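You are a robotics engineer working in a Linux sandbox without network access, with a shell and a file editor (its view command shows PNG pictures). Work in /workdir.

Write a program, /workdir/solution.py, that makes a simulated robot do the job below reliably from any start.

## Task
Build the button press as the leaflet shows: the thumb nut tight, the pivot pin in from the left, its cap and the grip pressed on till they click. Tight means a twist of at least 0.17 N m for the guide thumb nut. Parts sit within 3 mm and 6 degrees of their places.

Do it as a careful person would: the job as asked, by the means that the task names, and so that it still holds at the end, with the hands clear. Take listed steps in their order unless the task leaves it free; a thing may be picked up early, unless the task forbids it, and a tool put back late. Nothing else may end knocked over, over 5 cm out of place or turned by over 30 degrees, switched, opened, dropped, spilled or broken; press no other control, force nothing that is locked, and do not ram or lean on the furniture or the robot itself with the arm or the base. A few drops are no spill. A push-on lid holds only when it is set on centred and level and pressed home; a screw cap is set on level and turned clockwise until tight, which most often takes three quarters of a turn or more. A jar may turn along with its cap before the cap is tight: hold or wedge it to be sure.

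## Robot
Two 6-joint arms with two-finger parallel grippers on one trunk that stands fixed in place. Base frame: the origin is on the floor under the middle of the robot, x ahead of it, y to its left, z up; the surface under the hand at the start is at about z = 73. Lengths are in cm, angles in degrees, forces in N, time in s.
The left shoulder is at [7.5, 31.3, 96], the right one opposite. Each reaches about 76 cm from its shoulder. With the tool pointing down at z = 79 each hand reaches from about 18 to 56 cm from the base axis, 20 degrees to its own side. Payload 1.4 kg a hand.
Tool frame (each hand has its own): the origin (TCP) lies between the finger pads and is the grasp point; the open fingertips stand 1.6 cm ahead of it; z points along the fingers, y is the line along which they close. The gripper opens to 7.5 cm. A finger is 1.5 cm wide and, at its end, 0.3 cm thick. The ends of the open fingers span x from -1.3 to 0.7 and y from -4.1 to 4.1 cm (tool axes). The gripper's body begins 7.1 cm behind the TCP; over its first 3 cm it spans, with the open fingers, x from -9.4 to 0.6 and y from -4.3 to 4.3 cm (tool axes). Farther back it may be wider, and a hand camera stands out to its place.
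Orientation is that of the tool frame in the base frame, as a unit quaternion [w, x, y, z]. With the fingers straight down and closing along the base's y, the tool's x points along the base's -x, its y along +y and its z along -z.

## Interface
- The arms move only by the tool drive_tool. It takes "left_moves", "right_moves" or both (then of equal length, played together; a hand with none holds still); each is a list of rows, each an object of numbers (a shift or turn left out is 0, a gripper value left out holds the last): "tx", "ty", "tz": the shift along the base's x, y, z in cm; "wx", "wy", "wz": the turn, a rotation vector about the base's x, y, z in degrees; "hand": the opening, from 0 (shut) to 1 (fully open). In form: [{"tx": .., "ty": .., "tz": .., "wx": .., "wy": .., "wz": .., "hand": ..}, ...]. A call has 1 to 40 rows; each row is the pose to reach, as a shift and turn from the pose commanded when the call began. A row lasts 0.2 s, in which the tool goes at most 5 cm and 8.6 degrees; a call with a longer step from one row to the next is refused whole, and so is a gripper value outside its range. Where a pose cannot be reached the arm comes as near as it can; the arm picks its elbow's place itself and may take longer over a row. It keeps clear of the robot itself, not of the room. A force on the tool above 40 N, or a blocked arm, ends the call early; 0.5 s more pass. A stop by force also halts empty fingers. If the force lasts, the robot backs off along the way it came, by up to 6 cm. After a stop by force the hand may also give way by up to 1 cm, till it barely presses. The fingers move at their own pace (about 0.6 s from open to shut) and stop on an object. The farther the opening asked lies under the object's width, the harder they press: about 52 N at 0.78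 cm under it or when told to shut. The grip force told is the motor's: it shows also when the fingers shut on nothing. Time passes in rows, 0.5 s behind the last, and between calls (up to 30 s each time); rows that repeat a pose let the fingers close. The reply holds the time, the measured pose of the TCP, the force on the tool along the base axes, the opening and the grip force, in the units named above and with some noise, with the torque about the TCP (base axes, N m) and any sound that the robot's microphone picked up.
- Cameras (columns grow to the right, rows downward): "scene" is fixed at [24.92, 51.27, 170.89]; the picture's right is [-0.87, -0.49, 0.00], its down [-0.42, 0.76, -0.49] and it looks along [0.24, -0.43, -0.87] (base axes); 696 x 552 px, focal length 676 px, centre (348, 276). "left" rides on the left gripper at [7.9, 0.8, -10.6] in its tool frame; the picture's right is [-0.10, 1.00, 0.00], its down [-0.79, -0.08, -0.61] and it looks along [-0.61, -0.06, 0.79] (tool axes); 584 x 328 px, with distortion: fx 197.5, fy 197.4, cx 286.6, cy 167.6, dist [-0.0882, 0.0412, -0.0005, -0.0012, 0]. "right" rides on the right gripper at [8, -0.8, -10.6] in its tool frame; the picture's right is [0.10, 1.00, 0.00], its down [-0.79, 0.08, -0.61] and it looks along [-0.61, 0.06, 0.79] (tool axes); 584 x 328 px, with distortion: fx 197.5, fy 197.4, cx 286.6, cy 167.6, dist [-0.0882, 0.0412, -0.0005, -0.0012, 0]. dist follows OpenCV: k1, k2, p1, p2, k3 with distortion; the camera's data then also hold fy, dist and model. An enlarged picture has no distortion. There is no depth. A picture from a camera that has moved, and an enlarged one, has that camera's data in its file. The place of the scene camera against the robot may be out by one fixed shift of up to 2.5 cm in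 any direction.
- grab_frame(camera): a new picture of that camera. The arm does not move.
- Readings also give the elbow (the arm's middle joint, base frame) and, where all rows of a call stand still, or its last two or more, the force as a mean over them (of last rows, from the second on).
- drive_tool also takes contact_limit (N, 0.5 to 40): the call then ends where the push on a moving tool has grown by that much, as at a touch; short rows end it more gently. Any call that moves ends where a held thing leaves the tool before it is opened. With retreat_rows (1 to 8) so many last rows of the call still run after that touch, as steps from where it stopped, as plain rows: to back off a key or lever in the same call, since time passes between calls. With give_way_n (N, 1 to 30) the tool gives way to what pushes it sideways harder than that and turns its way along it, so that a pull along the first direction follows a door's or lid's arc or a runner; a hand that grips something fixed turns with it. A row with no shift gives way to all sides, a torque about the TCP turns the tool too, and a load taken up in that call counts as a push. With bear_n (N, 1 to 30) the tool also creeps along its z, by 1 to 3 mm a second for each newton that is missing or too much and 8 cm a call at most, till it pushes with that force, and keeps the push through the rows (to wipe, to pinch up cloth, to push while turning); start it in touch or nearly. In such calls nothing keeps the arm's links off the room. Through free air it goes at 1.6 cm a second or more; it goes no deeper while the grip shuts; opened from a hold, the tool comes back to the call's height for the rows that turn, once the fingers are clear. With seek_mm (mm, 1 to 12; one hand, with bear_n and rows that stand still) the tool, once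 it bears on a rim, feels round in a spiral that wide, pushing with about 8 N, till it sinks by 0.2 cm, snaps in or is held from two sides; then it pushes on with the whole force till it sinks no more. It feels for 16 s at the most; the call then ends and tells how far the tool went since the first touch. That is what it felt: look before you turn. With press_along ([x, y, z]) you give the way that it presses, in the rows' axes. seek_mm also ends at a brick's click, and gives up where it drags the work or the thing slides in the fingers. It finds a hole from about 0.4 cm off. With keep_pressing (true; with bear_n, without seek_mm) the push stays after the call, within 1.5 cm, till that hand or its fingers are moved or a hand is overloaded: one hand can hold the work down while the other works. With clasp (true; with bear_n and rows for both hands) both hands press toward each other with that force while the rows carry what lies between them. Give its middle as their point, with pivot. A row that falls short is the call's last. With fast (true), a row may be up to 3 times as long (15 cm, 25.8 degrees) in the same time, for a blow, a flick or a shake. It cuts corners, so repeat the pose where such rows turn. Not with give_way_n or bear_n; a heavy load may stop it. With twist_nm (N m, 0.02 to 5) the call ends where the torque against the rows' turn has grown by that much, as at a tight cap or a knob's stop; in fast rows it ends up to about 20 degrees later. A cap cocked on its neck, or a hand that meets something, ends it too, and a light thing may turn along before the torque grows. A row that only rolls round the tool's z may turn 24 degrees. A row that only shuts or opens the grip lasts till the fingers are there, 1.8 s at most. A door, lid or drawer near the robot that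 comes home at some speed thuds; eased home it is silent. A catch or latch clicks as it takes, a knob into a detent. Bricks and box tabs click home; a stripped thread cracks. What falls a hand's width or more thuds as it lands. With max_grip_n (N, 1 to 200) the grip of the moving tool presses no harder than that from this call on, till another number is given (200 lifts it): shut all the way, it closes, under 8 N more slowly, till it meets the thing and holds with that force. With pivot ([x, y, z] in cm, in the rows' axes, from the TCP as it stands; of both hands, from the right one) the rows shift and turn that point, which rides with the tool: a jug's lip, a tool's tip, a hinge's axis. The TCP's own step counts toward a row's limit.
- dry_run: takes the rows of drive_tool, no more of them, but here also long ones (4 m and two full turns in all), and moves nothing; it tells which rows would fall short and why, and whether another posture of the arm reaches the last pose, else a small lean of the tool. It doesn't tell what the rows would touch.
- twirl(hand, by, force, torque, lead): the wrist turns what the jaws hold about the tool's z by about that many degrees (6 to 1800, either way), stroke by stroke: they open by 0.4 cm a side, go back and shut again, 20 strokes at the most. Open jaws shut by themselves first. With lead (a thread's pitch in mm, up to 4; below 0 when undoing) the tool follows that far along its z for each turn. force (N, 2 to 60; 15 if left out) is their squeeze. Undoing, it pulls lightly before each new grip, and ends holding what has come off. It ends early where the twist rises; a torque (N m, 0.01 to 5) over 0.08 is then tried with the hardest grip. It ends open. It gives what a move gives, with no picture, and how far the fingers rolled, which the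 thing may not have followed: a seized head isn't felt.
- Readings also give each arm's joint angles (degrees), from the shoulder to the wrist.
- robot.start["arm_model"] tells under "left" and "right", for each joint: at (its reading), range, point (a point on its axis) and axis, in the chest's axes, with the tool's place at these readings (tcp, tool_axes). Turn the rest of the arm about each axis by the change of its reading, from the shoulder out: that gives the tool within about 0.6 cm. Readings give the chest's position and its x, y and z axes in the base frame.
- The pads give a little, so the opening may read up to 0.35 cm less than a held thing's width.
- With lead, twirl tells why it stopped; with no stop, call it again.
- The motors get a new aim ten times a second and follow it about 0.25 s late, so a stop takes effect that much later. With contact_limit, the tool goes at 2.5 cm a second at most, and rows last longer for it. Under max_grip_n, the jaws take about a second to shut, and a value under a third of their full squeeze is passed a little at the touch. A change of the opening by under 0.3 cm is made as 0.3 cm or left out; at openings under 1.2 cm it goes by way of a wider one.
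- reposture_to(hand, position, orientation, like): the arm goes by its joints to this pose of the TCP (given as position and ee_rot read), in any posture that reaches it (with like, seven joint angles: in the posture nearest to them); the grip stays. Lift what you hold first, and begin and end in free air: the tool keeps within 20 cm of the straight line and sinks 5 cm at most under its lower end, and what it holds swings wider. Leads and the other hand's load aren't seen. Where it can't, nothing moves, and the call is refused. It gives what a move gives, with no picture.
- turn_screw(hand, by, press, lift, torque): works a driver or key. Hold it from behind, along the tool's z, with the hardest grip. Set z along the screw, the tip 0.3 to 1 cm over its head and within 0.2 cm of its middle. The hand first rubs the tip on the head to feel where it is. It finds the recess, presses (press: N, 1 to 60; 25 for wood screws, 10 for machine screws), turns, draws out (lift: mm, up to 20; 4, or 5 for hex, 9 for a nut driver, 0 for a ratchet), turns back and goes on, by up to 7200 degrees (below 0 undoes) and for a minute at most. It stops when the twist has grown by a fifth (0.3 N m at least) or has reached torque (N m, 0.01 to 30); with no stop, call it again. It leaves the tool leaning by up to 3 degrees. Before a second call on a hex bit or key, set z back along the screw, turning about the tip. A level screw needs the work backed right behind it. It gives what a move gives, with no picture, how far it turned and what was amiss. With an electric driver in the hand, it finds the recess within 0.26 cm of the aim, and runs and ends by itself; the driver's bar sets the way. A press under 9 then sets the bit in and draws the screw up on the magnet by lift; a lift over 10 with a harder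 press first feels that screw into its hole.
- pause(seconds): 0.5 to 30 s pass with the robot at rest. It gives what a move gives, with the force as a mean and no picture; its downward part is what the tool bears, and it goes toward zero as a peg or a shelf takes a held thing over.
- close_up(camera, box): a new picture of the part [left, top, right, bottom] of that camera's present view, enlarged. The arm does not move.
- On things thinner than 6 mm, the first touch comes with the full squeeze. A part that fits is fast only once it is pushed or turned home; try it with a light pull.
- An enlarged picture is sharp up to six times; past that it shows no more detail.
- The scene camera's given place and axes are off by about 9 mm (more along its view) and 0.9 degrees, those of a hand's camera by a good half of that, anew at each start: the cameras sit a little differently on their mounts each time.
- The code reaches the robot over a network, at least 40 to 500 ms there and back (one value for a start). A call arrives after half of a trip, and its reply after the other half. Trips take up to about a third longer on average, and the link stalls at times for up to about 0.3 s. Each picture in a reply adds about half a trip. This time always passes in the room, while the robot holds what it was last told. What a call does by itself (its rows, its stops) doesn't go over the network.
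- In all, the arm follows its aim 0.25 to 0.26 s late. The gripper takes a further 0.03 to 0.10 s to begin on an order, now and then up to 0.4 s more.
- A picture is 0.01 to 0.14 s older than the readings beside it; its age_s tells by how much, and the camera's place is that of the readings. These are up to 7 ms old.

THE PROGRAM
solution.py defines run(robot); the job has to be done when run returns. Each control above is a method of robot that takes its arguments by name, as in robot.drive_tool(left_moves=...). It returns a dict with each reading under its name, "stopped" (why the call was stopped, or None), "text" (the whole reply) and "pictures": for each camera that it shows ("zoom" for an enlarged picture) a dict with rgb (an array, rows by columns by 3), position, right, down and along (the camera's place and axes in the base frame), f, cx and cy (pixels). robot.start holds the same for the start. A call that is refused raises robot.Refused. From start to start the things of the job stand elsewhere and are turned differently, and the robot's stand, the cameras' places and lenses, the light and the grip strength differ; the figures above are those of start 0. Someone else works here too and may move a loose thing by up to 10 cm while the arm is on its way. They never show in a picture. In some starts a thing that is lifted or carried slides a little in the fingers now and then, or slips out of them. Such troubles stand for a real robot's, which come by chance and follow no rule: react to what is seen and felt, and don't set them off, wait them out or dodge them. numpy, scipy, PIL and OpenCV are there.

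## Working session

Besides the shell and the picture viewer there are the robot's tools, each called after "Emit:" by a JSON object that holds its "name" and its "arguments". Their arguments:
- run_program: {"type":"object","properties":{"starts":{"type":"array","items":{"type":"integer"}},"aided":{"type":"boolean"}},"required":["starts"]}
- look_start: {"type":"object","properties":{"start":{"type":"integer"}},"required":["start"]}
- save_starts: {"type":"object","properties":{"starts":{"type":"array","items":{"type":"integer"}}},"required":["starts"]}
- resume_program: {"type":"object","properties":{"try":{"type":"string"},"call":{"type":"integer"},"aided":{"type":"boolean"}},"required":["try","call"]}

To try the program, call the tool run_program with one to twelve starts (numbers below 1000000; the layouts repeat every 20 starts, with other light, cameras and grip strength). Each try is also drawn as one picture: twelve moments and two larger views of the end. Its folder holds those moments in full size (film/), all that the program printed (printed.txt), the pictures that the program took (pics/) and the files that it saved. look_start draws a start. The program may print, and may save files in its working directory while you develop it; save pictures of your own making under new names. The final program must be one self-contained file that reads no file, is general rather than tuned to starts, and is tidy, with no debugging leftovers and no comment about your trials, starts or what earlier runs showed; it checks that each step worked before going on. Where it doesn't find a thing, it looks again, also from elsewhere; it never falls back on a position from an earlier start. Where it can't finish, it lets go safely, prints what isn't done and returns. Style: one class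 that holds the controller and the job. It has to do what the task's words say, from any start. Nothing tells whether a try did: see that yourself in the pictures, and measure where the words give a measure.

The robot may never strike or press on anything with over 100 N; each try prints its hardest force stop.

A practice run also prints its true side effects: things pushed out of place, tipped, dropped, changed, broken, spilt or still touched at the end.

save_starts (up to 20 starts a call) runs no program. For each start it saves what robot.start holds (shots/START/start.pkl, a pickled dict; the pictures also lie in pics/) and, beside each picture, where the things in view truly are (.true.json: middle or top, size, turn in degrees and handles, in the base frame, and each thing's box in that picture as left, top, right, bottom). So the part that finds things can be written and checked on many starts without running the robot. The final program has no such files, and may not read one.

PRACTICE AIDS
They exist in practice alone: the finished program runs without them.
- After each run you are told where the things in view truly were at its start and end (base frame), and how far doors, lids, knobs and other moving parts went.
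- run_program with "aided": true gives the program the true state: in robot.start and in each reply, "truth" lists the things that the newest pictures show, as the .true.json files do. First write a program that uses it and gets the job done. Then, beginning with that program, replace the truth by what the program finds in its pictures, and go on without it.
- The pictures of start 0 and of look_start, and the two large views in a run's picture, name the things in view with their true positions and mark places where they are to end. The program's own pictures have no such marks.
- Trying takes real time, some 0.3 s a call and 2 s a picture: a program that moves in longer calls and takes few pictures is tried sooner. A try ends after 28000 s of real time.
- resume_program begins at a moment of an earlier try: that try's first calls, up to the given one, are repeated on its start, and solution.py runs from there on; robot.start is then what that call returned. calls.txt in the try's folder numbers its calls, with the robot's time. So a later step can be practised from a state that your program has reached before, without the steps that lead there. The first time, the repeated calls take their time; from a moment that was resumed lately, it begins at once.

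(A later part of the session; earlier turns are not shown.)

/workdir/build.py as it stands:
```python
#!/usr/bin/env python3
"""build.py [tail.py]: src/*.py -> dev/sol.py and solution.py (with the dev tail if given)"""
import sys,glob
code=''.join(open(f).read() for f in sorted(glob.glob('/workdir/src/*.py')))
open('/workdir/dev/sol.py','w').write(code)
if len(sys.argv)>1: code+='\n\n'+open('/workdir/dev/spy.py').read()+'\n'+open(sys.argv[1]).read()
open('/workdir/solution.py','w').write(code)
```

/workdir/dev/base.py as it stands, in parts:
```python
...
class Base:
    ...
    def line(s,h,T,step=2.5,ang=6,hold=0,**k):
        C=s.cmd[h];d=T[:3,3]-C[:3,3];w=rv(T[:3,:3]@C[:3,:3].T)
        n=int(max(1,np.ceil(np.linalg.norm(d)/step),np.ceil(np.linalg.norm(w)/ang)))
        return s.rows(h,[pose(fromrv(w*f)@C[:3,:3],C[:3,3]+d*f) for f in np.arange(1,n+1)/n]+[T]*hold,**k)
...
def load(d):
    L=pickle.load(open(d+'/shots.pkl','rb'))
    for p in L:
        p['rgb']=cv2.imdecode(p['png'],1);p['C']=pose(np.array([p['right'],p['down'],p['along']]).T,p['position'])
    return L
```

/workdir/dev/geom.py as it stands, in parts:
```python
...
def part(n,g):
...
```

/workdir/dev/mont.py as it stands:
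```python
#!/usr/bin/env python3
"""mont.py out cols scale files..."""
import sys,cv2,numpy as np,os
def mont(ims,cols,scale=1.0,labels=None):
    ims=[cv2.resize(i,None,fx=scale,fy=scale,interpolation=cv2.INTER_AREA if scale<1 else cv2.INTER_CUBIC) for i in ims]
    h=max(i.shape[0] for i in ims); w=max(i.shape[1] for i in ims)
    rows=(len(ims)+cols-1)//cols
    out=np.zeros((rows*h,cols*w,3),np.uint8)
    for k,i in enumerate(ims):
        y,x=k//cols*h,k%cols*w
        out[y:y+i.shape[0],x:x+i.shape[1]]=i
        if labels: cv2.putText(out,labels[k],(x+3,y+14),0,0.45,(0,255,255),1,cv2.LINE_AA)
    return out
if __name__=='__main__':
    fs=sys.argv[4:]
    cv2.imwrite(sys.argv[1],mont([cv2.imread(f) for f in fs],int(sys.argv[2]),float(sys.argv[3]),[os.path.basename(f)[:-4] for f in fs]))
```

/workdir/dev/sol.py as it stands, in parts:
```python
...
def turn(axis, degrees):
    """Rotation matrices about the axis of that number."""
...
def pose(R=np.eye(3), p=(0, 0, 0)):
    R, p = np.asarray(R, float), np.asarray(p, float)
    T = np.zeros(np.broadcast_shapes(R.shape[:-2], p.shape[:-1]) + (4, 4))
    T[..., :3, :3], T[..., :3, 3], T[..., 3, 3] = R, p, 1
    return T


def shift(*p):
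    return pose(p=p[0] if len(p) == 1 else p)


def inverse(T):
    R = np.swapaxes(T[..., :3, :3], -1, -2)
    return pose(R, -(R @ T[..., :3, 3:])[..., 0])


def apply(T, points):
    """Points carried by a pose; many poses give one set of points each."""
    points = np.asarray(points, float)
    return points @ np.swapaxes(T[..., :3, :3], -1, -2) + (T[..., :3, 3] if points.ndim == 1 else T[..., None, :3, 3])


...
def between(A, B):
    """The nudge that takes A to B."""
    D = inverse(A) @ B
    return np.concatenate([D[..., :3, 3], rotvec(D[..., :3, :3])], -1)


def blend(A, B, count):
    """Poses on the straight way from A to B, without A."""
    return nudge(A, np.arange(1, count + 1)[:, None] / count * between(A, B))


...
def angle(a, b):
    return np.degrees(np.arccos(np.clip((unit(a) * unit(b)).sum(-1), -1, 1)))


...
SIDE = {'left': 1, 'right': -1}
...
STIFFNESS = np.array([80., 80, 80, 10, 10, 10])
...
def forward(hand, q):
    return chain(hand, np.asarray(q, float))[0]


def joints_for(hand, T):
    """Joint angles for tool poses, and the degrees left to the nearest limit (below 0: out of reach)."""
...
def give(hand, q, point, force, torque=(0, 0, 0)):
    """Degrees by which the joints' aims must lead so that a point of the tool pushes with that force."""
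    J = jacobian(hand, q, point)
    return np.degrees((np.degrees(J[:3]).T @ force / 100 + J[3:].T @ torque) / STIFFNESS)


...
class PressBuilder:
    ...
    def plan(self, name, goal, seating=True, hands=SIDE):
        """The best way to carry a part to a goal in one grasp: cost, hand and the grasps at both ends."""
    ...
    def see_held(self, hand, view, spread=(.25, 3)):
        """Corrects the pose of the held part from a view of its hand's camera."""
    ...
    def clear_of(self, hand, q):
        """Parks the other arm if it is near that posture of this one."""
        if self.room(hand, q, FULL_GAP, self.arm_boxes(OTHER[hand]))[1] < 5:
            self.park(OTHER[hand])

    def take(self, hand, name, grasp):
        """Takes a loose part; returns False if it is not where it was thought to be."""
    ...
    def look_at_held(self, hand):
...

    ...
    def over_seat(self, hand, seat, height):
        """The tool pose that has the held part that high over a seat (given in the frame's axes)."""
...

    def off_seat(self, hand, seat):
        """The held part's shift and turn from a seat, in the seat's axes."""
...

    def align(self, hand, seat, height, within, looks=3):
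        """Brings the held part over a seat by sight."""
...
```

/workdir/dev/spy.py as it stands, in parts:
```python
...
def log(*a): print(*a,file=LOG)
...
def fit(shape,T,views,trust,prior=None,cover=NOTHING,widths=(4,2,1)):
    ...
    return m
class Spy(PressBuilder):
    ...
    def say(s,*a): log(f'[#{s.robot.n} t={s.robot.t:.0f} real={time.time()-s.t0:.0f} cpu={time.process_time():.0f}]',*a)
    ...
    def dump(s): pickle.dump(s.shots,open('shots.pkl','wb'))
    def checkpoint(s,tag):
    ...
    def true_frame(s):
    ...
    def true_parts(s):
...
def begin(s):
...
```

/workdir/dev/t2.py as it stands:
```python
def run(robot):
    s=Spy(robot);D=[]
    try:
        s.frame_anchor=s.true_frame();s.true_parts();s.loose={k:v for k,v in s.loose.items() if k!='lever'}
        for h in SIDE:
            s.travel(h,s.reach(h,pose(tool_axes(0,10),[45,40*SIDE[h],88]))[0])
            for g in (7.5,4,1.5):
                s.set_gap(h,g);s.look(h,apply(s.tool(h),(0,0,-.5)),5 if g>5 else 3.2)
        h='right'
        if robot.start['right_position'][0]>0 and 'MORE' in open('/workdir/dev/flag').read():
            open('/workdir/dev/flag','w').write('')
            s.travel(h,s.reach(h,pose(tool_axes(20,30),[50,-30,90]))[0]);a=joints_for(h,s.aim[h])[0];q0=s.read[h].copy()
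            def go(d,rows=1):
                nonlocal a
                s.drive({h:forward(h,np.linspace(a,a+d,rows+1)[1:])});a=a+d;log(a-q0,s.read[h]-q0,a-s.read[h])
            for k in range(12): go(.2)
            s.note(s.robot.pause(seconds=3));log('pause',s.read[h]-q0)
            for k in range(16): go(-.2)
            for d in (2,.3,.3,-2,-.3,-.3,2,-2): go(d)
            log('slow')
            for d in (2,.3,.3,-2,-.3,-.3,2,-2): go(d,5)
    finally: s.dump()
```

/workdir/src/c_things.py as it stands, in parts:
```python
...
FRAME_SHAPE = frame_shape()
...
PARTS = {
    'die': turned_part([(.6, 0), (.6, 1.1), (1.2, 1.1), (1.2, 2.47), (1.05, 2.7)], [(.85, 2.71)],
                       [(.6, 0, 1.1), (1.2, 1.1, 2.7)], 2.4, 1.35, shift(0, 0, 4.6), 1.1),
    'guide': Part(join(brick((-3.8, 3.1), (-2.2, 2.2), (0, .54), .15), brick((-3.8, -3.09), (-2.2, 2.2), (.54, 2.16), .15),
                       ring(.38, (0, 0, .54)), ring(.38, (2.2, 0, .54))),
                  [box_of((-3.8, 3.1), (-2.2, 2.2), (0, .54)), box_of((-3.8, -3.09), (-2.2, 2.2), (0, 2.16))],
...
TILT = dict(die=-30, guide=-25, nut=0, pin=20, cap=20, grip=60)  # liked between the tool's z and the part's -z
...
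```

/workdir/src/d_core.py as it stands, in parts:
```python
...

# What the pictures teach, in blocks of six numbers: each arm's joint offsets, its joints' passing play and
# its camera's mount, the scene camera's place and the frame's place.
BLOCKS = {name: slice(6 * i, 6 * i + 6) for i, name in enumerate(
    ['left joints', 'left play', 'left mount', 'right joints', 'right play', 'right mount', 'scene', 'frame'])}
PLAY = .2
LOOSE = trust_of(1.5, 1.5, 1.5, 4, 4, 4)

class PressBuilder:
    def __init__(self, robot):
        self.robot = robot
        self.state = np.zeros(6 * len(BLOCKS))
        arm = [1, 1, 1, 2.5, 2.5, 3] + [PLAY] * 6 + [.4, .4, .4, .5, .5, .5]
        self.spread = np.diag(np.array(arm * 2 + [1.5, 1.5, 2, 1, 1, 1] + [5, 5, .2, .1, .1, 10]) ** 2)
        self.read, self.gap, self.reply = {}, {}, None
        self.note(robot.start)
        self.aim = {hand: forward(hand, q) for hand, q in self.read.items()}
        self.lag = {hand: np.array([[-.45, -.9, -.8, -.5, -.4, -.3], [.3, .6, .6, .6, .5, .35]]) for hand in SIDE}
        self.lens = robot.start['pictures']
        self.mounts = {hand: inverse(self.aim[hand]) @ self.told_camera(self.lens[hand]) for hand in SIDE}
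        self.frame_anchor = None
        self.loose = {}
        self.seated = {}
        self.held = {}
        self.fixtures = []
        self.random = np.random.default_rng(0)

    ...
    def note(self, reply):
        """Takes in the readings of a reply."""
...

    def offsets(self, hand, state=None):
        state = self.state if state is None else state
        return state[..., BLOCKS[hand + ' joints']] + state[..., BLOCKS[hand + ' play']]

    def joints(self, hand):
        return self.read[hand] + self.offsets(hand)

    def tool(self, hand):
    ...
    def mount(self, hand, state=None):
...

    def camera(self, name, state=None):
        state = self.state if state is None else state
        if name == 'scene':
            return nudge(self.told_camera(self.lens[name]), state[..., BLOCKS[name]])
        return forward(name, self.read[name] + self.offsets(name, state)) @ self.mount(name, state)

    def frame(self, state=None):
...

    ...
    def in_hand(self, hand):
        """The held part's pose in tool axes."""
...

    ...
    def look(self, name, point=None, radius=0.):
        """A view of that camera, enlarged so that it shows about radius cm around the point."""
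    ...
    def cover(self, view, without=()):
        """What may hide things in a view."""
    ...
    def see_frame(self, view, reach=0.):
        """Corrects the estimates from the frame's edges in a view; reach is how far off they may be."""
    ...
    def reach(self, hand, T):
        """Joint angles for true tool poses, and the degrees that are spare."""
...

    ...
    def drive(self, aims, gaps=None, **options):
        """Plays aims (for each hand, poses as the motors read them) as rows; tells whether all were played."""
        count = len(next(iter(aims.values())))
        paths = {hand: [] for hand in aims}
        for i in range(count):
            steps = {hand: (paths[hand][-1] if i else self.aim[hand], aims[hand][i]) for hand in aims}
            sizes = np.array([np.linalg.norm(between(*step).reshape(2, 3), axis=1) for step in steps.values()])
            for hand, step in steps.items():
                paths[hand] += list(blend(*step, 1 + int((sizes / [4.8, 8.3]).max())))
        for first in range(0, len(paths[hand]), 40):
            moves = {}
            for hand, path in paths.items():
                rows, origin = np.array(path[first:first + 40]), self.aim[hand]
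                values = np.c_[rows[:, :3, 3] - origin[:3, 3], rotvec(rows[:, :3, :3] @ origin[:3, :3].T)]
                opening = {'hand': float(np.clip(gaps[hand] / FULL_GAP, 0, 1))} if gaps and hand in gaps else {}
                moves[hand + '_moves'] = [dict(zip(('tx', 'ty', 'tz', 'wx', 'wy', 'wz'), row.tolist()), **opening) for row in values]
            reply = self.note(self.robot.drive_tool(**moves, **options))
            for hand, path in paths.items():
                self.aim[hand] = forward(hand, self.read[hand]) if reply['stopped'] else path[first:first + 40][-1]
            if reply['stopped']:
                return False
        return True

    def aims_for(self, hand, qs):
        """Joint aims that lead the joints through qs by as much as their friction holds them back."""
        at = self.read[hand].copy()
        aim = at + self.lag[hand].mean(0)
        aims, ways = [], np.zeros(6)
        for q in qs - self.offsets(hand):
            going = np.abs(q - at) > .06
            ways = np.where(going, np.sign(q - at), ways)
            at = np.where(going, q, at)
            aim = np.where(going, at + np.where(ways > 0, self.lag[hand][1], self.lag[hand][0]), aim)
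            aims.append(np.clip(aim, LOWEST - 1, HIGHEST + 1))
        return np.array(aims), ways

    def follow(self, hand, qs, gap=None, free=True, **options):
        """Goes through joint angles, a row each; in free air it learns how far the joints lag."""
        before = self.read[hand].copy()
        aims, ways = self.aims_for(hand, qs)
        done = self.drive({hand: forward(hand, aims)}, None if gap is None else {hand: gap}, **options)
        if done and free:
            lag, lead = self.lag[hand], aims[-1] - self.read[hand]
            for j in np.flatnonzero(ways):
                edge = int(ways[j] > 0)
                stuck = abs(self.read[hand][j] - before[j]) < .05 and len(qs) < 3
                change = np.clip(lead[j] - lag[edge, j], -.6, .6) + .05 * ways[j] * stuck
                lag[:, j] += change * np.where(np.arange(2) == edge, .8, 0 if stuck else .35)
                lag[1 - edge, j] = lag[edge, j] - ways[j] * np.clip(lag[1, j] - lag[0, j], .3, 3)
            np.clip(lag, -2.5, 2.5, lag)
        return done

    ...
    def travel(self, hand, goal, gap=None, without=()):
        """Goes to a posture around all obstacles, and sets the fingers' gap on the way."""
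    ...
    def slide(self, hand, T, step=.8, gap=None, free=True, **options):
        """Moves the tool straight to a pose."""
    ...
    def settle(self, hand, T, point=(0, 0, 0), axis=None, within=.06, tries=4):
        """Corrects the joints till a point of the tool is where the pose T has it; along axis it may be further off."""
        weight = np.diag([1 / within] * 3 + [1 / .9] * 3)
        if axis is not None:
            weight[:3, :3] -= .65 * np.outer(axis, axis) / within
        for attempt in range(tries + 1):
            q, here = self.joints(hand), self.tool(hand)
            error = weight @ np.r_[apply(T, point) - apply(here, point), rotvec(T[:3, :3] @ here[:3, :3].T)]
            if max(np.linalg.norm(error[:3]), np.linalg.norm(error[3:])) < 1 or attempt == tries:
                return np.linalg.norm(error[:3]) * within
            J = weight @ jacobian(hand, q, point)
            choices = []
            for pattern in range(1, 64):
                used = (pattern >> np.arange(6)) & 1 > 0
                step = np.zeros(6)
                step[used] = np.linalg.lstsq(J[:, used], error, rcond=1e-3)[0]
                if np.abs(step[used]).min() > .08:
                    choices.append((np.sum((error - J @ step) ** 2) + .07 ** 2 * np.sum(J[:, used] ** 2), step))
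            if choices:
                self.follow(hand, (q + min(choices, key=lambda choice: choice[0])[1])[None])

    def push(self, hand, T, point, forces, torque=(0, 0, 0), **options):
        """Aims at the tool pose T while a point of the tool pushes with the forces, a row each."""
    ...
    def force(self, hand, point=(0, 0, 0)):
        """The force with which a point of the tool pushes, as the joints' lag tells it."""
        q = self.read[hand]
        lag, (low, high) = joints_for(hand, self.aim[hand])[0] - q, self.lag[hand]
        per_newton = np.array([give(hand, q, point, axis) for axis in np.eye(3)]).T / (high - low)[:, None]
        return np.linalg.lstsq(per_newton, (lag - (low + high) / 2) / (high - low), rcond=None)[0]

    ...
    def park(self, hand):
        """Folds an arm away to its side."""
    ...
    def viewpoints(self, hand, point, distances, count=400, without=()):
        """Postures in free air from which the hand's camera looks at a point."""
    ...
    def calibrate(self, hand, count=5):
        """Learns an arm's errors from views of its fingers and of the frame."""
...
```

View /tmp/a.png

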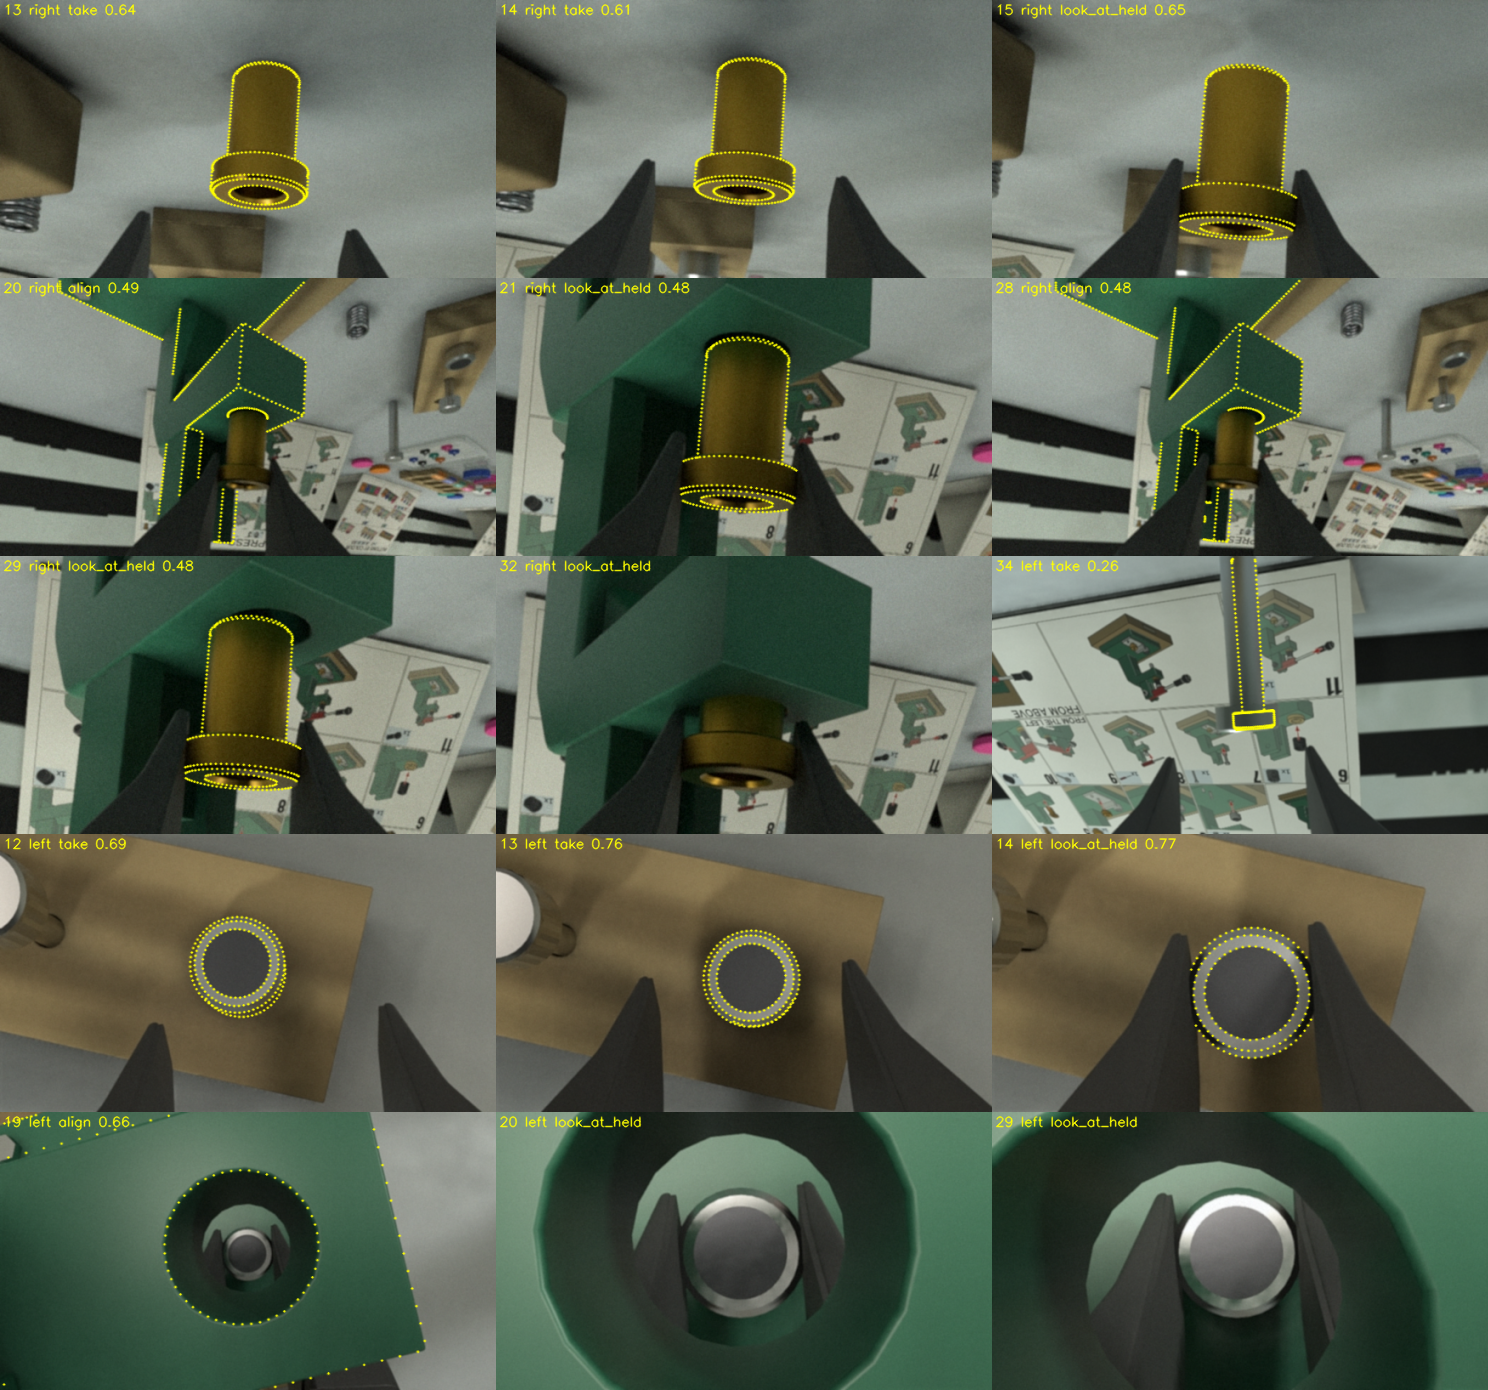

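```bash
cd /workdir; cat > dev/t4.py <<'E'
def run(robot):
    s=Spy(robot);D=[]
    try:
        s.frame_anchor=s.true_frame();s.true_parts();h='right';s.park('left');s.calibrate(h,4)
        c=apply(s.frame(),(0,2,15));Q=s.viewpoints(h,c,(20,24),2000);Q=Q[np.argmin(np.abs(Q[:,4])+np.abs(Q[:,5])+np.abs(Q[:,1:4].sum(1)-145))]
        s.travel(h,Q,7.5);log(Q);F=None
        for j in (0,4,3,5,1,2):
            a=s.read[h]+s.lag[h].mean(0)
            for d in [0]+[.2]*7+[-.2]*13+[.2]*9:
                a=a.copy();a[j]+=d*(1.4 if j in(1,2) else 1);s.drive({h:forward(h,a[None])});q1=s.read[h].copy();v=s.look(h,c,8)
                m=fit(FRAME_SHAPE,s.frame(),[v],LOOSE,None,s.cover(v,['frame']),(6,3,2,1,1));M=inverse(v['camera'])@m.pose
                q=joints_for(h,s.frame()@inverse(M)@inverse(s.mount(h)))[0]-s.offsets(h)
                D.append(dict(j=j,a=a,q1=q1,read=s.read[h].copy(),true=q,M=M,info=m.information,sc=m.score))
        pickle.dump(dict(D=D,frame=s.frame(),mount=s.mount(h),off=s.offsets(h)),open('stair.pkl','wb'))
    finally: s.dump()
E
python build.py dev/t4.py
```

```text
(no output)
```

Emit:
{"name": "run_program", "arguments": {"starts": [12,15], "aided": true}}

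```text
start 12: the program ran to its end; ended at 238 s after 371 calls; force stops 0; side effects: none; picture: runs/015_start12/film.png
truly, at the start (base frame, cm): press frame middle [54.0, -9.7, 85.1], turned -91.0 degrees; lower die middle [47.6, 16.0, 76.4], turned -117.0 degrees; guide bush middle [38.1, 2.4, 74.8], turned 161.0 degrees; return spring middle [53.1, 6.9, 74.2], turned -116.0 degrees; press ram middle [59.6, 26.8, 78.0], turned 88.0 degrees; press lever middle [41.1, -35.8, 74.0], turned -2.0 degrees; pivot pin middle [50.1, 20.9, 77.0], turned -117.0 degrees; edge guide middle [59.1, -28.4, 74.1], turned 142.0 degrees; pivot cap middle [42.8, -23.5, 73.8], turned -103.0 degrees; lever grip middle [51.7, -53.9, 74.4], turned -112.0 degrees; guide thumb nut middle [58.4, -36.2, 73.9], turned -70.0 degrees; die block middle [50.1, 20.9, 74.6], turned -117.0 degrees; pink coat button middle [61.2, 53.2, 74.2], turned 146.0 degrees; blue coat button middle [61.3, 57.5, 74.2], turned -82.0 degrees
truly, at the end (base frame, cm): press frame middle [54.0, -9.7, 85.1], turned -91.0 degrees; lower die middle [47.6, 16.0, 76.4], turned -117.0 degrees; guide bush middle [38.1, 2.4, 74.8], turned 161.0 degrees; return spring middle [53.1, 6.9, 74.2], turned -116.0 degrees; press ram middle [59.6, 26.8, 78.0], turned 88.0 degrees; press lever middle [41.1, -35.8, 74.0], turned -2.0 degrees; pivot pin middle [50.1, 20.9, 77.0], turned -117.0 degrees; edge guide middle [59.1, -28.4, 74.1], turned 142.0 degrees; pivot cap middle [42.8, -23.5, 73.8], turned -103.0 degrees; lever grip middle [51.7, -53.9, 74.4], turned -112.0 degrees; guide thumb nut middle [58.4, -36.2, 73.9], turned -70.0 degrees; die block middle [50.1, 20.9, 74.6], turned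 -117.0 degrees

start 15: the program crashed; ended at 38 s after 20 calls; force stops 0; side effects: none; picture: runs/015_start15/film.png
truly, at the start (base frame, cm): press frame middle [52.6, -16.3, 85.1], turned -79.0 degrees; lower die middle [45.0, 1.7, 76.4], turned -114.0 degrees; guide bush middle [45.9, 20.4, 74.8], turned -98.0 degrees; return spring middle [60.1, 26.6, 74.2], turned 177.0 degrees; press ram middle [58.4, 13.9, 78.0], turned -147.0 degrees; press lever middle [34.6, -44.0, 74.0], turned 17.0 degrees; pivot pin middle [47.3, 6.7, 77.0], turned -114.0 degrees; edge guide middle [44.2, -37.2, 74.1], turned 140.0 degrees; pivot cap middle [66.5, -33.7, 73.8], turned 165.0 degrees; lever grip middle [58.5, -42.4, 74.4], turned 90.0 degrees; guide thumb nut middle [53.4, -33.8, 73.9], turned 26.0 degrees; pink coat button middle [61.2, 43.2, 74.2], turned 146.0 degrees; blue coat button middle [61.3, 47.5, 74.2], turned -82.0 degrees; black coat button middle [65.5, 43.1, 74.2], turned 12.0 degrees; teal coat button middle [65.3, 47.4, 74.2], turned -28.0 degrees
truly, at the end (base frame, cm): press frame middle [59.1, -18.0, 85.1], turned -78.0 degrees; lower die middle [45.0, 1.7, 76.4], turned -114.0 degrees; guide bush middle [45.9, 20.4, 74.8], turned -98.0 degrees; return spring middle [60.1, 26.6, 74.2], turned 177.0 degrees; press ram middle [58.4, 13.9, 78.0], turned -147.0 degrees; press lever middle [34.6, -44.0, 74.0], turned 17.0 degrees; pivot pin middle [47.3, 6.7, 77.0], turned -114.0 degrees; edge guide middle [44.2, -37.2, 74.1], turned 140.0 degrees; pivot cap middle [66.5, -33.7, 73.8], turned 165.0 degrees; lever grip middle [58.5, -42.4, 74.4], turned 90.0 degrees; guide thumb nut middle [53.4, -33.8, 73.9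], turned 26.0 degrees; die block middle [47.3, 6.7, 74.6], turned -114.0 degrees
Traceback (most recent call last):
  File "solution.py", line 1323, in run
    s.frame_anchor=s.true_frame();s.true_parts();h='right';s.park('left');s.calibrate(h,4)
                                                                          ~~~~~~~~~~~^^^^^
  File "solution.py", line 1076, in calibrate
    raise Trouble(f'the {hand} camera does not see the frame')
<run_path>.Trouble: the right camera does not see the frame
```

```bash
cd /workdir/dev; cat ../runs/015_start15/log.txt | cut -c1-100 | head -5; cat plot.py; cat > /tmp/p.py <<'E'
import sys;sys.path.insert(0,'/workdir/dev')
from ba2 import *
from mont import mont
R=pickle.load(open('/workdir/runs/015_start12/stair.pkl','rb'));D=R['D'];ims=[]
def panel(x,ys,lab,xr,yr):
    im=np.full((300,380,3),255,np.uint8);P=lambda a,b:(int(190+a/xr*180),int(150-b/yr*140))
    for t in np.arange(-3,3,.2): cv2.line(im,P(t,-9),P(t,9),(235,)*3);cv2.line(im,P(-9,t),P(9,t),(235,)*3)
    for y,c in zip(ys,[(255,0,0),(0,0,255),(0,150,0)]):
        cv2.polylines(im,[np.array([P(a,b) for a,b in zip(x,y)])],False,c,1,cv2.LINE_AA)
        for a,b in zip(x,y): cv2.circle(im,P(a,b),2,c,-1)
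    cv2.putText(im,lab,(5,15),0,.5,(0,0,0));return im
for j in (0,4,3,5,1,2):
    S=[d for d in D if d['j']==j];a=np.array([d['a'][j] for d in S]);r=np.array([d['read'] for d in S])
    t=[]
    for d in S:
        f=lambda q: between(d['M'],inverse(forward('right',q+R['off'])@R['mount'])@R['frame'])
        e=f(d['read']);J=np.array([(f(d['read']+.01*k)-e)/.01 for k in np.eye(6)]).T;W=np.linalg.inv(np.linalg.inv(d['info']+.01*LOOSE))
        t.append((e,J,W))
    e0=np.mean([x[0] for x in t],0)
    x=np.array([-np.linalg.solve(J.T@W@J+np.diag(np.where(np.arange(6)==j,1,1/.04**2)),J.T@W@(e-e0)) for e,J,W in t])
    tr=r[:,j]+x[:,j];m=a.mean()
    ims.append(panel(a-m,[r[:,j]-m,tr-m],f'J{j+1} read(blue) true(red) vs aim',2,1.6));ims.append(panel(a-r[:,j],[x[:,j]],'true-read vs lead',1.4,.5))
    print(j,'others sd',np.diff(r,axis=0).std(0),'creep',np.std([d['read']-d['q1'] for d in S],0))
cv2.imwrite('/tmp/a.png',mont(ims,4))
E
python /tmp/p.py
```

```text
   v1 right frame FAILED 0.29 [0. 0. 0. 0. 0. 0.]
   v2 right frame FAILED 0.27 [0. 0. 0. 0. 0. 0.]
   v3 right frame FAILED 0.27 [0. 0. 0. 0. 0. 0.]
   v4 right frame FAILED 0.26 [0. 0. 0. 0. 0. 0.]
   v5 right frame FAILED 0.22 [0. 0. 0. 0. 0. 0.]
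import cv2,numpy as np
COL=[(255,0,0),(0,150,0),(0,0,255),(200,150,0),(200,0,200),(0,150,200),(0,0,0),(120,120,120)]
def plot(series,w=1400,h=220,title='',yl=None):
    im=np.full((h,w,3),255,np.uint8)
    lo,hi=(min(np.min(s) for s in series),max(np.max(s) for s in series)) if yl is None else yl
    Y=lambda v:(h-8-(np.asarray(v)-lo)/(hi-lo+1e-9)*(h-16))
    cv2.line(im,(0,int(Y(0))),(w,int(Y(0))),(200,200,200))
    for k,s in enumerate(series):
        P=np.c_[np.linspace(5,w-5,len(s)),Y(s)].astype(np.int32)
        cv2.polylines(im,[P],False,COL[k%8],1,cv2.LINE_AA)
        if len(s)<400:
            for p in P: cv2.circle(im,tuple(map(int,p)),2,COL[k%8],-1)
    cv2.putText(im,f'{title} [{lo:.2f},{hi:.2f}]',(5,14),0,.5,(0,0,0));im[-1]=0
    return im
0 others sd [0.19 0.03 0.04 0.04 0.05 0.04] creep [0.05 0.06 0.09 0.08 0.07 0.04]
4 others sd [0.1  0.04 0.06 0.07 0.16 0.05] creep [0.04 0.05 0.08 0.08 0.06 0.05]
3 others sd [0.05 0.03 0.05 0.17 0.04 0.02] creep [0.02 0.04 0.05 0.04 0.03 0.03]
5 others sd [0.06 0.02 0.05 0.06 0.05 0.23] creep [0.04 0.03 0.06 0.07 0.04 0.04]
1 others sd [0.07 0.23 0.07 0.09 0.05 0.03] creep [0.04 0.04 0.06 0.07 0.05 0.06]
2 others sd [0.08 0.03 0.3  0.06 0.06 0.04] creep [0.08 0.05 0.07 0.08 0.07 0.05]
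```

View /tmp/a.png

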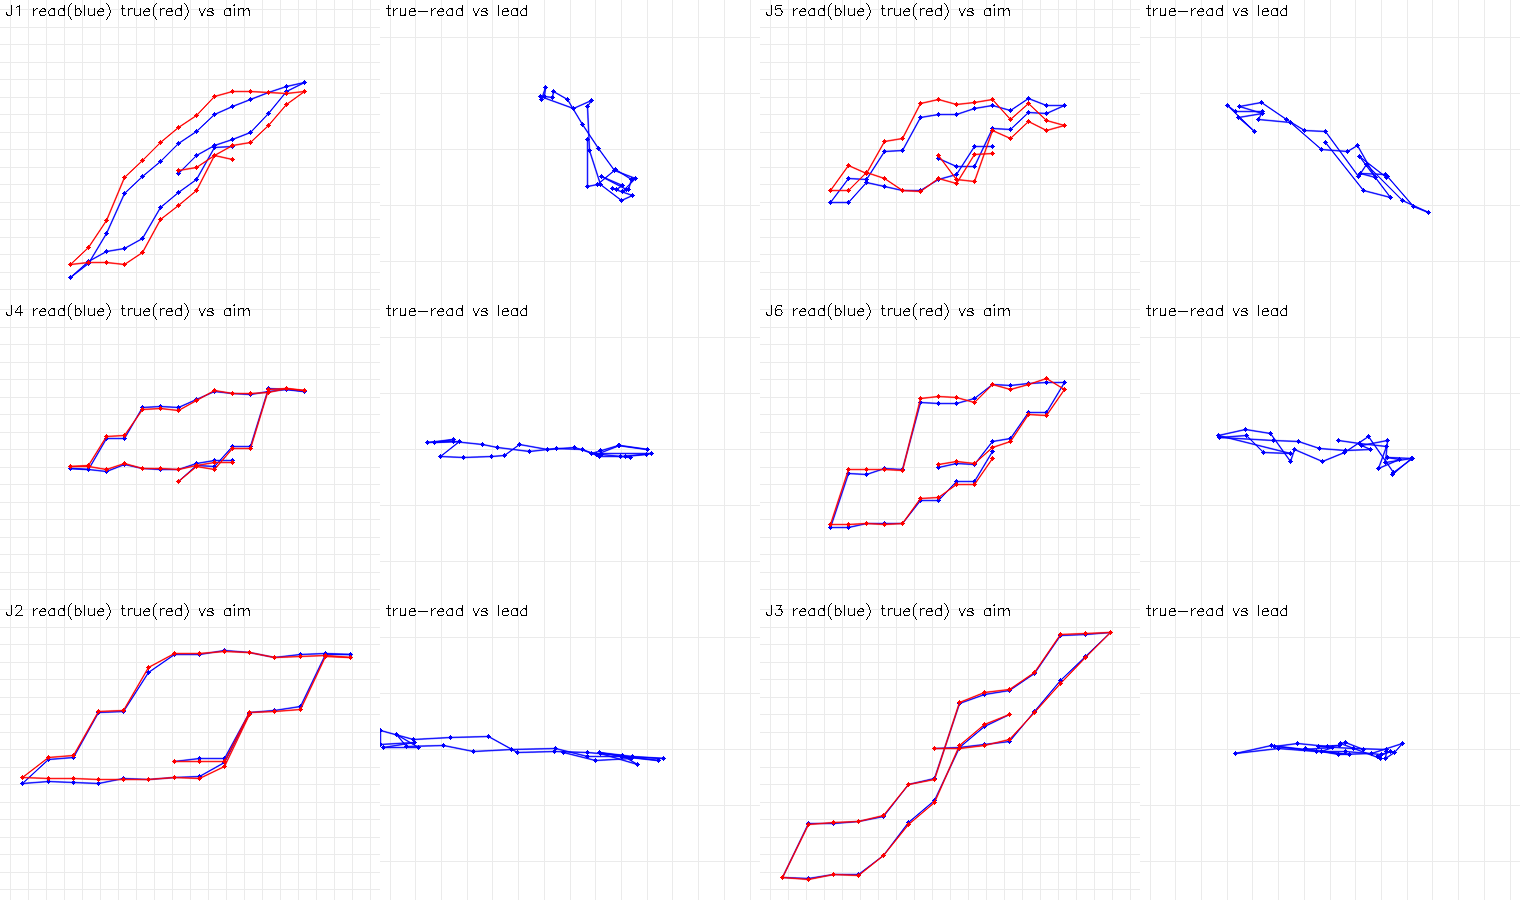

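```bash
cd /workdir; python - <<'E'
p='src/d_core.py';s=open(p).read()
s=s.replace('''# What the pictures teach, in blocks of six numbers: each arm's joint offsets, its joints' passing play and
# its camera's mount, the scene camera's place and the frame's place.
BLOCKS = {name: slice(6 * i, 6 * i + 6) for i, name in enumerate(
    ['left joints', 'left play', 'left mount', 'right joints', 'right play', 'right mount', 'scene', 'frame'])}
PLAY = .2
''','''# What the pictures teach, in blocks of six numbers: each arm's joint offsets, backlash, passing play and
# camera mount, the scene camera's place and the frame's place.
BLOCKS = {name: slice(6 * i, 6 * i + 6) for i, name in enumerate(
    [f'{hand} {kind}' for hand in SIDE for kind in ('joints', 'backlash', 'play', 'mount')] + ['scene', 'frame'])}
PLAY = .13
''')
s=s.replace("arm = [1, 1, 1, 2.5, 2.5, 3] + [PLAY] * 6 +","arm = [1, 1, 1, 2.5, 2.5, 3] + [.1] * 6 + [PLAY] * 6 +")
s=s.replace("        self.read, self.gap, self.reply = {}, {}, None\n","        self.read, self.gap, self.reply = {}, {}, None\n        self.flank = {hand: np.zeros(6) for hand in SIDE}\n")
s=s.replace("np.array([[-.45, -.9, -.8, -.5, -.4, -.3], [.3, .6, .6, .6, .5, .35]])","np.array([[-.45, -.9, -.6, -.5, -.55, -.3], [.45, .7, .5, .6, .55, .3]])")
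s=s.replace('''    def offsets(self, hand, state=None):
        state = self.state if state is None else state
        return state[..., BLOCKS[hand + ' joints']] + state[..., BLOCKS[hand + ' play']]

    def joints(self, hand):
        return self.read[hand] + self.offsets(hand)
''','''    def note_flanks(self, hand):
        """Works out on which side of its backlash each joint's torque holds it."""
        q = self.read[hand]
        lead = joints_for(hand, self.aim[hand])[0] - q - self.lag[hand].mean(0)
        torque = STIFFNESS * np.radians(lead + give(hand, q, (-3.8, 0, -10), 7.5 * Z)) + [0, 5, 4, 0, 0, 0]
        self.flank[hand] = np.tanh(torque / .25)

    def offsets(self, hand):
        return self.state[BLOCKS[hand + ' joints']]

    def joints(self, hand, state=None):
        """The true joint angles."""
        state = self.state if state is None else state
        offsets, backlash, play = (state[..., BLOCKS[f'{hand} {kind}']] for kind in ('joints', 'backlash', 'play'))
        return self.read[hand] + offsets + play - (.2 + backlash) * self.flank[hand]

    def lead(self, hand):
        """By how much each joint's aim leads it."""
        return joints_for(hand, self.aim[hand])[0] + self.offsets(hand) - self.joints(hand)
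''')
s=s.replace("forward(name, self.read[name] + self.offsets(name, state))","forward(name, self.joints(name, state))")
s=s.replace("""else path[first:first + 40][-1]
""","""else path[first:first + 40][-1]
                self.note_flanks(hand)
""")
s=s.replace('''        at = self.read[hand].copy()
        aim = at + self.lag[hand].mean(0)
''','''        at = self.joints(hand) - self.offsets(hand)
        aim = at + self.lag[hand].mean(0)
''')
s=s.replace('''        before = self.read[hand].copy()
''','''        before = self.joints(hand)
''').replace("lag, lead = self.lag[hand], aims[-1] - self.read[hand]","lag, lead = self.lag[hand], self.lead(hand)")
s=s.replace('''                stuck = abs(self.read[hand][j] - before[j]) < .05 and len(qs) < 3
                change = np.clip(lead[j] - lag[edge, j], -.6, .6) + .05 * ways[j] * stuck
                lag[:, j] += change * np.where(np.arange(2) == edge, .8, 0 if stuck else .35)
''','''                stuck = abs(self.joints(hand)[j] - before[j]) < .12 and len(qs) < 3
                change = np.clip(lead[j] - lag[edge, j], -.6, .6)
                lag[:, j] += change * np.where(np.arange(2) == edge, .5, 0 if stuck else .2)
''')
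s=s.replace("np.abs(step[used]).min() > .08","np.abs(step[used]).min() > .17").replace("+ .07 ** 2 * np.sum","+ .13 ** 2 * np.sum")
s=s.replace('''        q = self.read[hand]
        lag, (low, high) = joints_for(hand, self.aim[hand])[0] - q, self.lag[hand]
''','''        q, lag, (low, high) = self.read[hand], self.lead(hand), self.lag[hand]
''')
open(p,'w').write(s)
E
cat > dev/t5.py <<'E'
def run(robot):
    s=Spy(robot)
    try:
        begin(s);name='bush';part=PARTS[name];TILT['bush']=25
        cost,h,g0,g1=s.plan(name,s.frame()@part.seat);s.say('plan',name,cost,h,angle(g0[:3,2],-Z));s.take(h,name,g0)
        seat=part.seat@g1@inverse(g0);q=s.reach(h,s.over_seat(h,seat,part.depth+.9))[0];s.clear_of(h,q);s.travel(h,q)
        s.align(h,seat,part.depth+.7,.2,1);s.checkpoint('hover');D=part.depth;P=s.in_hand(h)[:3,3]
        def eye():
            s.see_frame(s.look(h,apply(s.frame()@seat,(0,0,D)),7));return s.off_seat(h,seat)
        for k in range(18):
            mode=['seek','wobble','tilt'][k%3];A=(s.frame()@seat)[:3,:3];t0=s.robot.t
            off=np.r_[s.random.normal(size=2)*.1,0]
            s.see_held(h,s.look_at_held(h),(.15,2))
            if mode=='tilt':
                S=seat@shift(off)@shift(0,0,D)@pose(turn(1,12))@shift(0,0,-D)
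                S=shift(seat[:3,:3]@[-.35,0,0])@S
                s.slide(h,s.over_seat(h,S,D+.5),.5);e0=eye()
                F=A@[0,0,-4.];T=s.over_seat(h,S,D);s.push(h,T,P,[F*.3,F*.6,F,F]);e1=s.off_seat(h,seat)
                G=A@[3.5,0,-4.];s.push(h,T,P,[(F+G)/2,G,G,G]);e2=s.off_seat(h,seat)
                s.push(h,blend(T,s.over_seat(h,seat@shift(0,0,D)@pose(turn(1,-3))@shift(0,0,-D),D-.2),8),P,np.linspace(G,A@[1.5,0,-4.],8));log('  tilt',e1,e2)
            else:
                s.slide(h,s.over_seat(h,seat@shift(off),D+.3),.4);e0=eye()
                if mode=='seek':
                    r=s.note(s.robot.drive_tool(**{h+'_moves':[{}]*3},bear_n=6,seek_mm=4,press_along=list(-A[:,2])))
                    s.aim[h]=forward(h,s.read[h]);log('  F',r[h+'_ft_force'],r[h+'_torque'])
                else:
                    n=38;f=np.arange(1,n+1)/n;ph=2*np.pi*np.arange(n)/6.3;sw=np.minimum(1+3.2*f,(1-f)*40)
                    s.push(h,s.over_seat(h,seat@shift(off),D-.1),P,np.c_[sw*np.cos(ph),sw*np.sin(ph),-4*np.minimum(1,f*10)]@A.T)
            z=s.off_seat(h,seat);e=eye();s.say('TRIAL',mode,e[2]<D-.3,round(s.robot.t-t0),e0[:3],z[:3],e)
            s.slide(h,s.over_seat(h,seat,D+.7),.4,free=False);s.follow(h,s.joints(h)[None],free=False)
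        s.say(s.state.reshape(-1,6))
    finally: s.dump()
E
python build.py dev/t5.py
```

```text
(no output)
```

Emit:
{"name": "run_program", "arguments": {"starts": [12], "aided": true}}

```text
start 12: the program ran to its end; ended at 388 s after 183 calls; force stops 0; side effects: press bush is still touched; picture: runs/016_start12/film.png
truly, at the start (base frame, cm): press frame middle [54.0, -9.7, 85.1], turned -91.0 degrees; lower die middle [47.6, 16.0, 76.4], turned -117.0 degrees; guide bush middle [38.1, 2.4, 74.8], turned 161.0 degrees; return spring middle [53.1, 6.9, 74.2], turned -116.0 degrees; press ram middle [59.6, 26.8, 78.0], turned 88.0 degrees; press lever middle [41.1, -35.8, 74.0], turned -2.0 degrees; pivot pin middle [50.1, 20.9, 77.0], turned -117.0 degrees; edge guide middle [59.1, -28.4, 74.1], turned 142.0 degrees; pivot cap middle [42.8, -23.5, 73.8], turned -103.0 degrees; lever grip middle [51.7, -53.9, 74.4], turned -112.0 degrees; guide thumb nut middle [58.4, -36.2, 73.9], turned -70.0 degrees; die block middle [50.1, 20.9, 74.6], turned -117.0 degrees; pink coat button middle [61.2, 53.2, 74.2], turned 146.0 degrees; blue coat button middle [61.3, 57.5, 74.2], turned -82.0 degrees
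truly, at the end (base frame, cm): press frame middle [53.9, -9.6, 85.1], turned -91.0 degrees; lower die middle [47.6, 16.0, 76.4], turned -117.0 degrees; guide bush middle [50.4, -6.9, 95.4], turned 129.0 degrees; return spring middle [53.1, 6.9, 74.2], turned -116.0 degrees; press ram middle [59.6, 26.8, 78.0], turned 88.0 degrees; press lever middle [41.1, -35.8, 74.0], turned -2.0 degrees; pivot pin middle [50.1, 20.9, 77.0], turned -117.0 degrees; edge guide middle [59.1, -28.4, 74.1], turned 142.0 degrees; pivot cap middle [42.8, -23.5, 73.8], turned -103.0 degrees; lever grip middle [51.7, -53.9, 74.4], turned -112.0 degrees; guide thumb nut middle [58.4, -36.2, 73.9], turned -70.0 degrees; die block middle [50.1, 20.9, 74.6], turned -117.0 degrees; leaflet middle [86.1, 15.8, 86.3], turned -74.0 degrees
```

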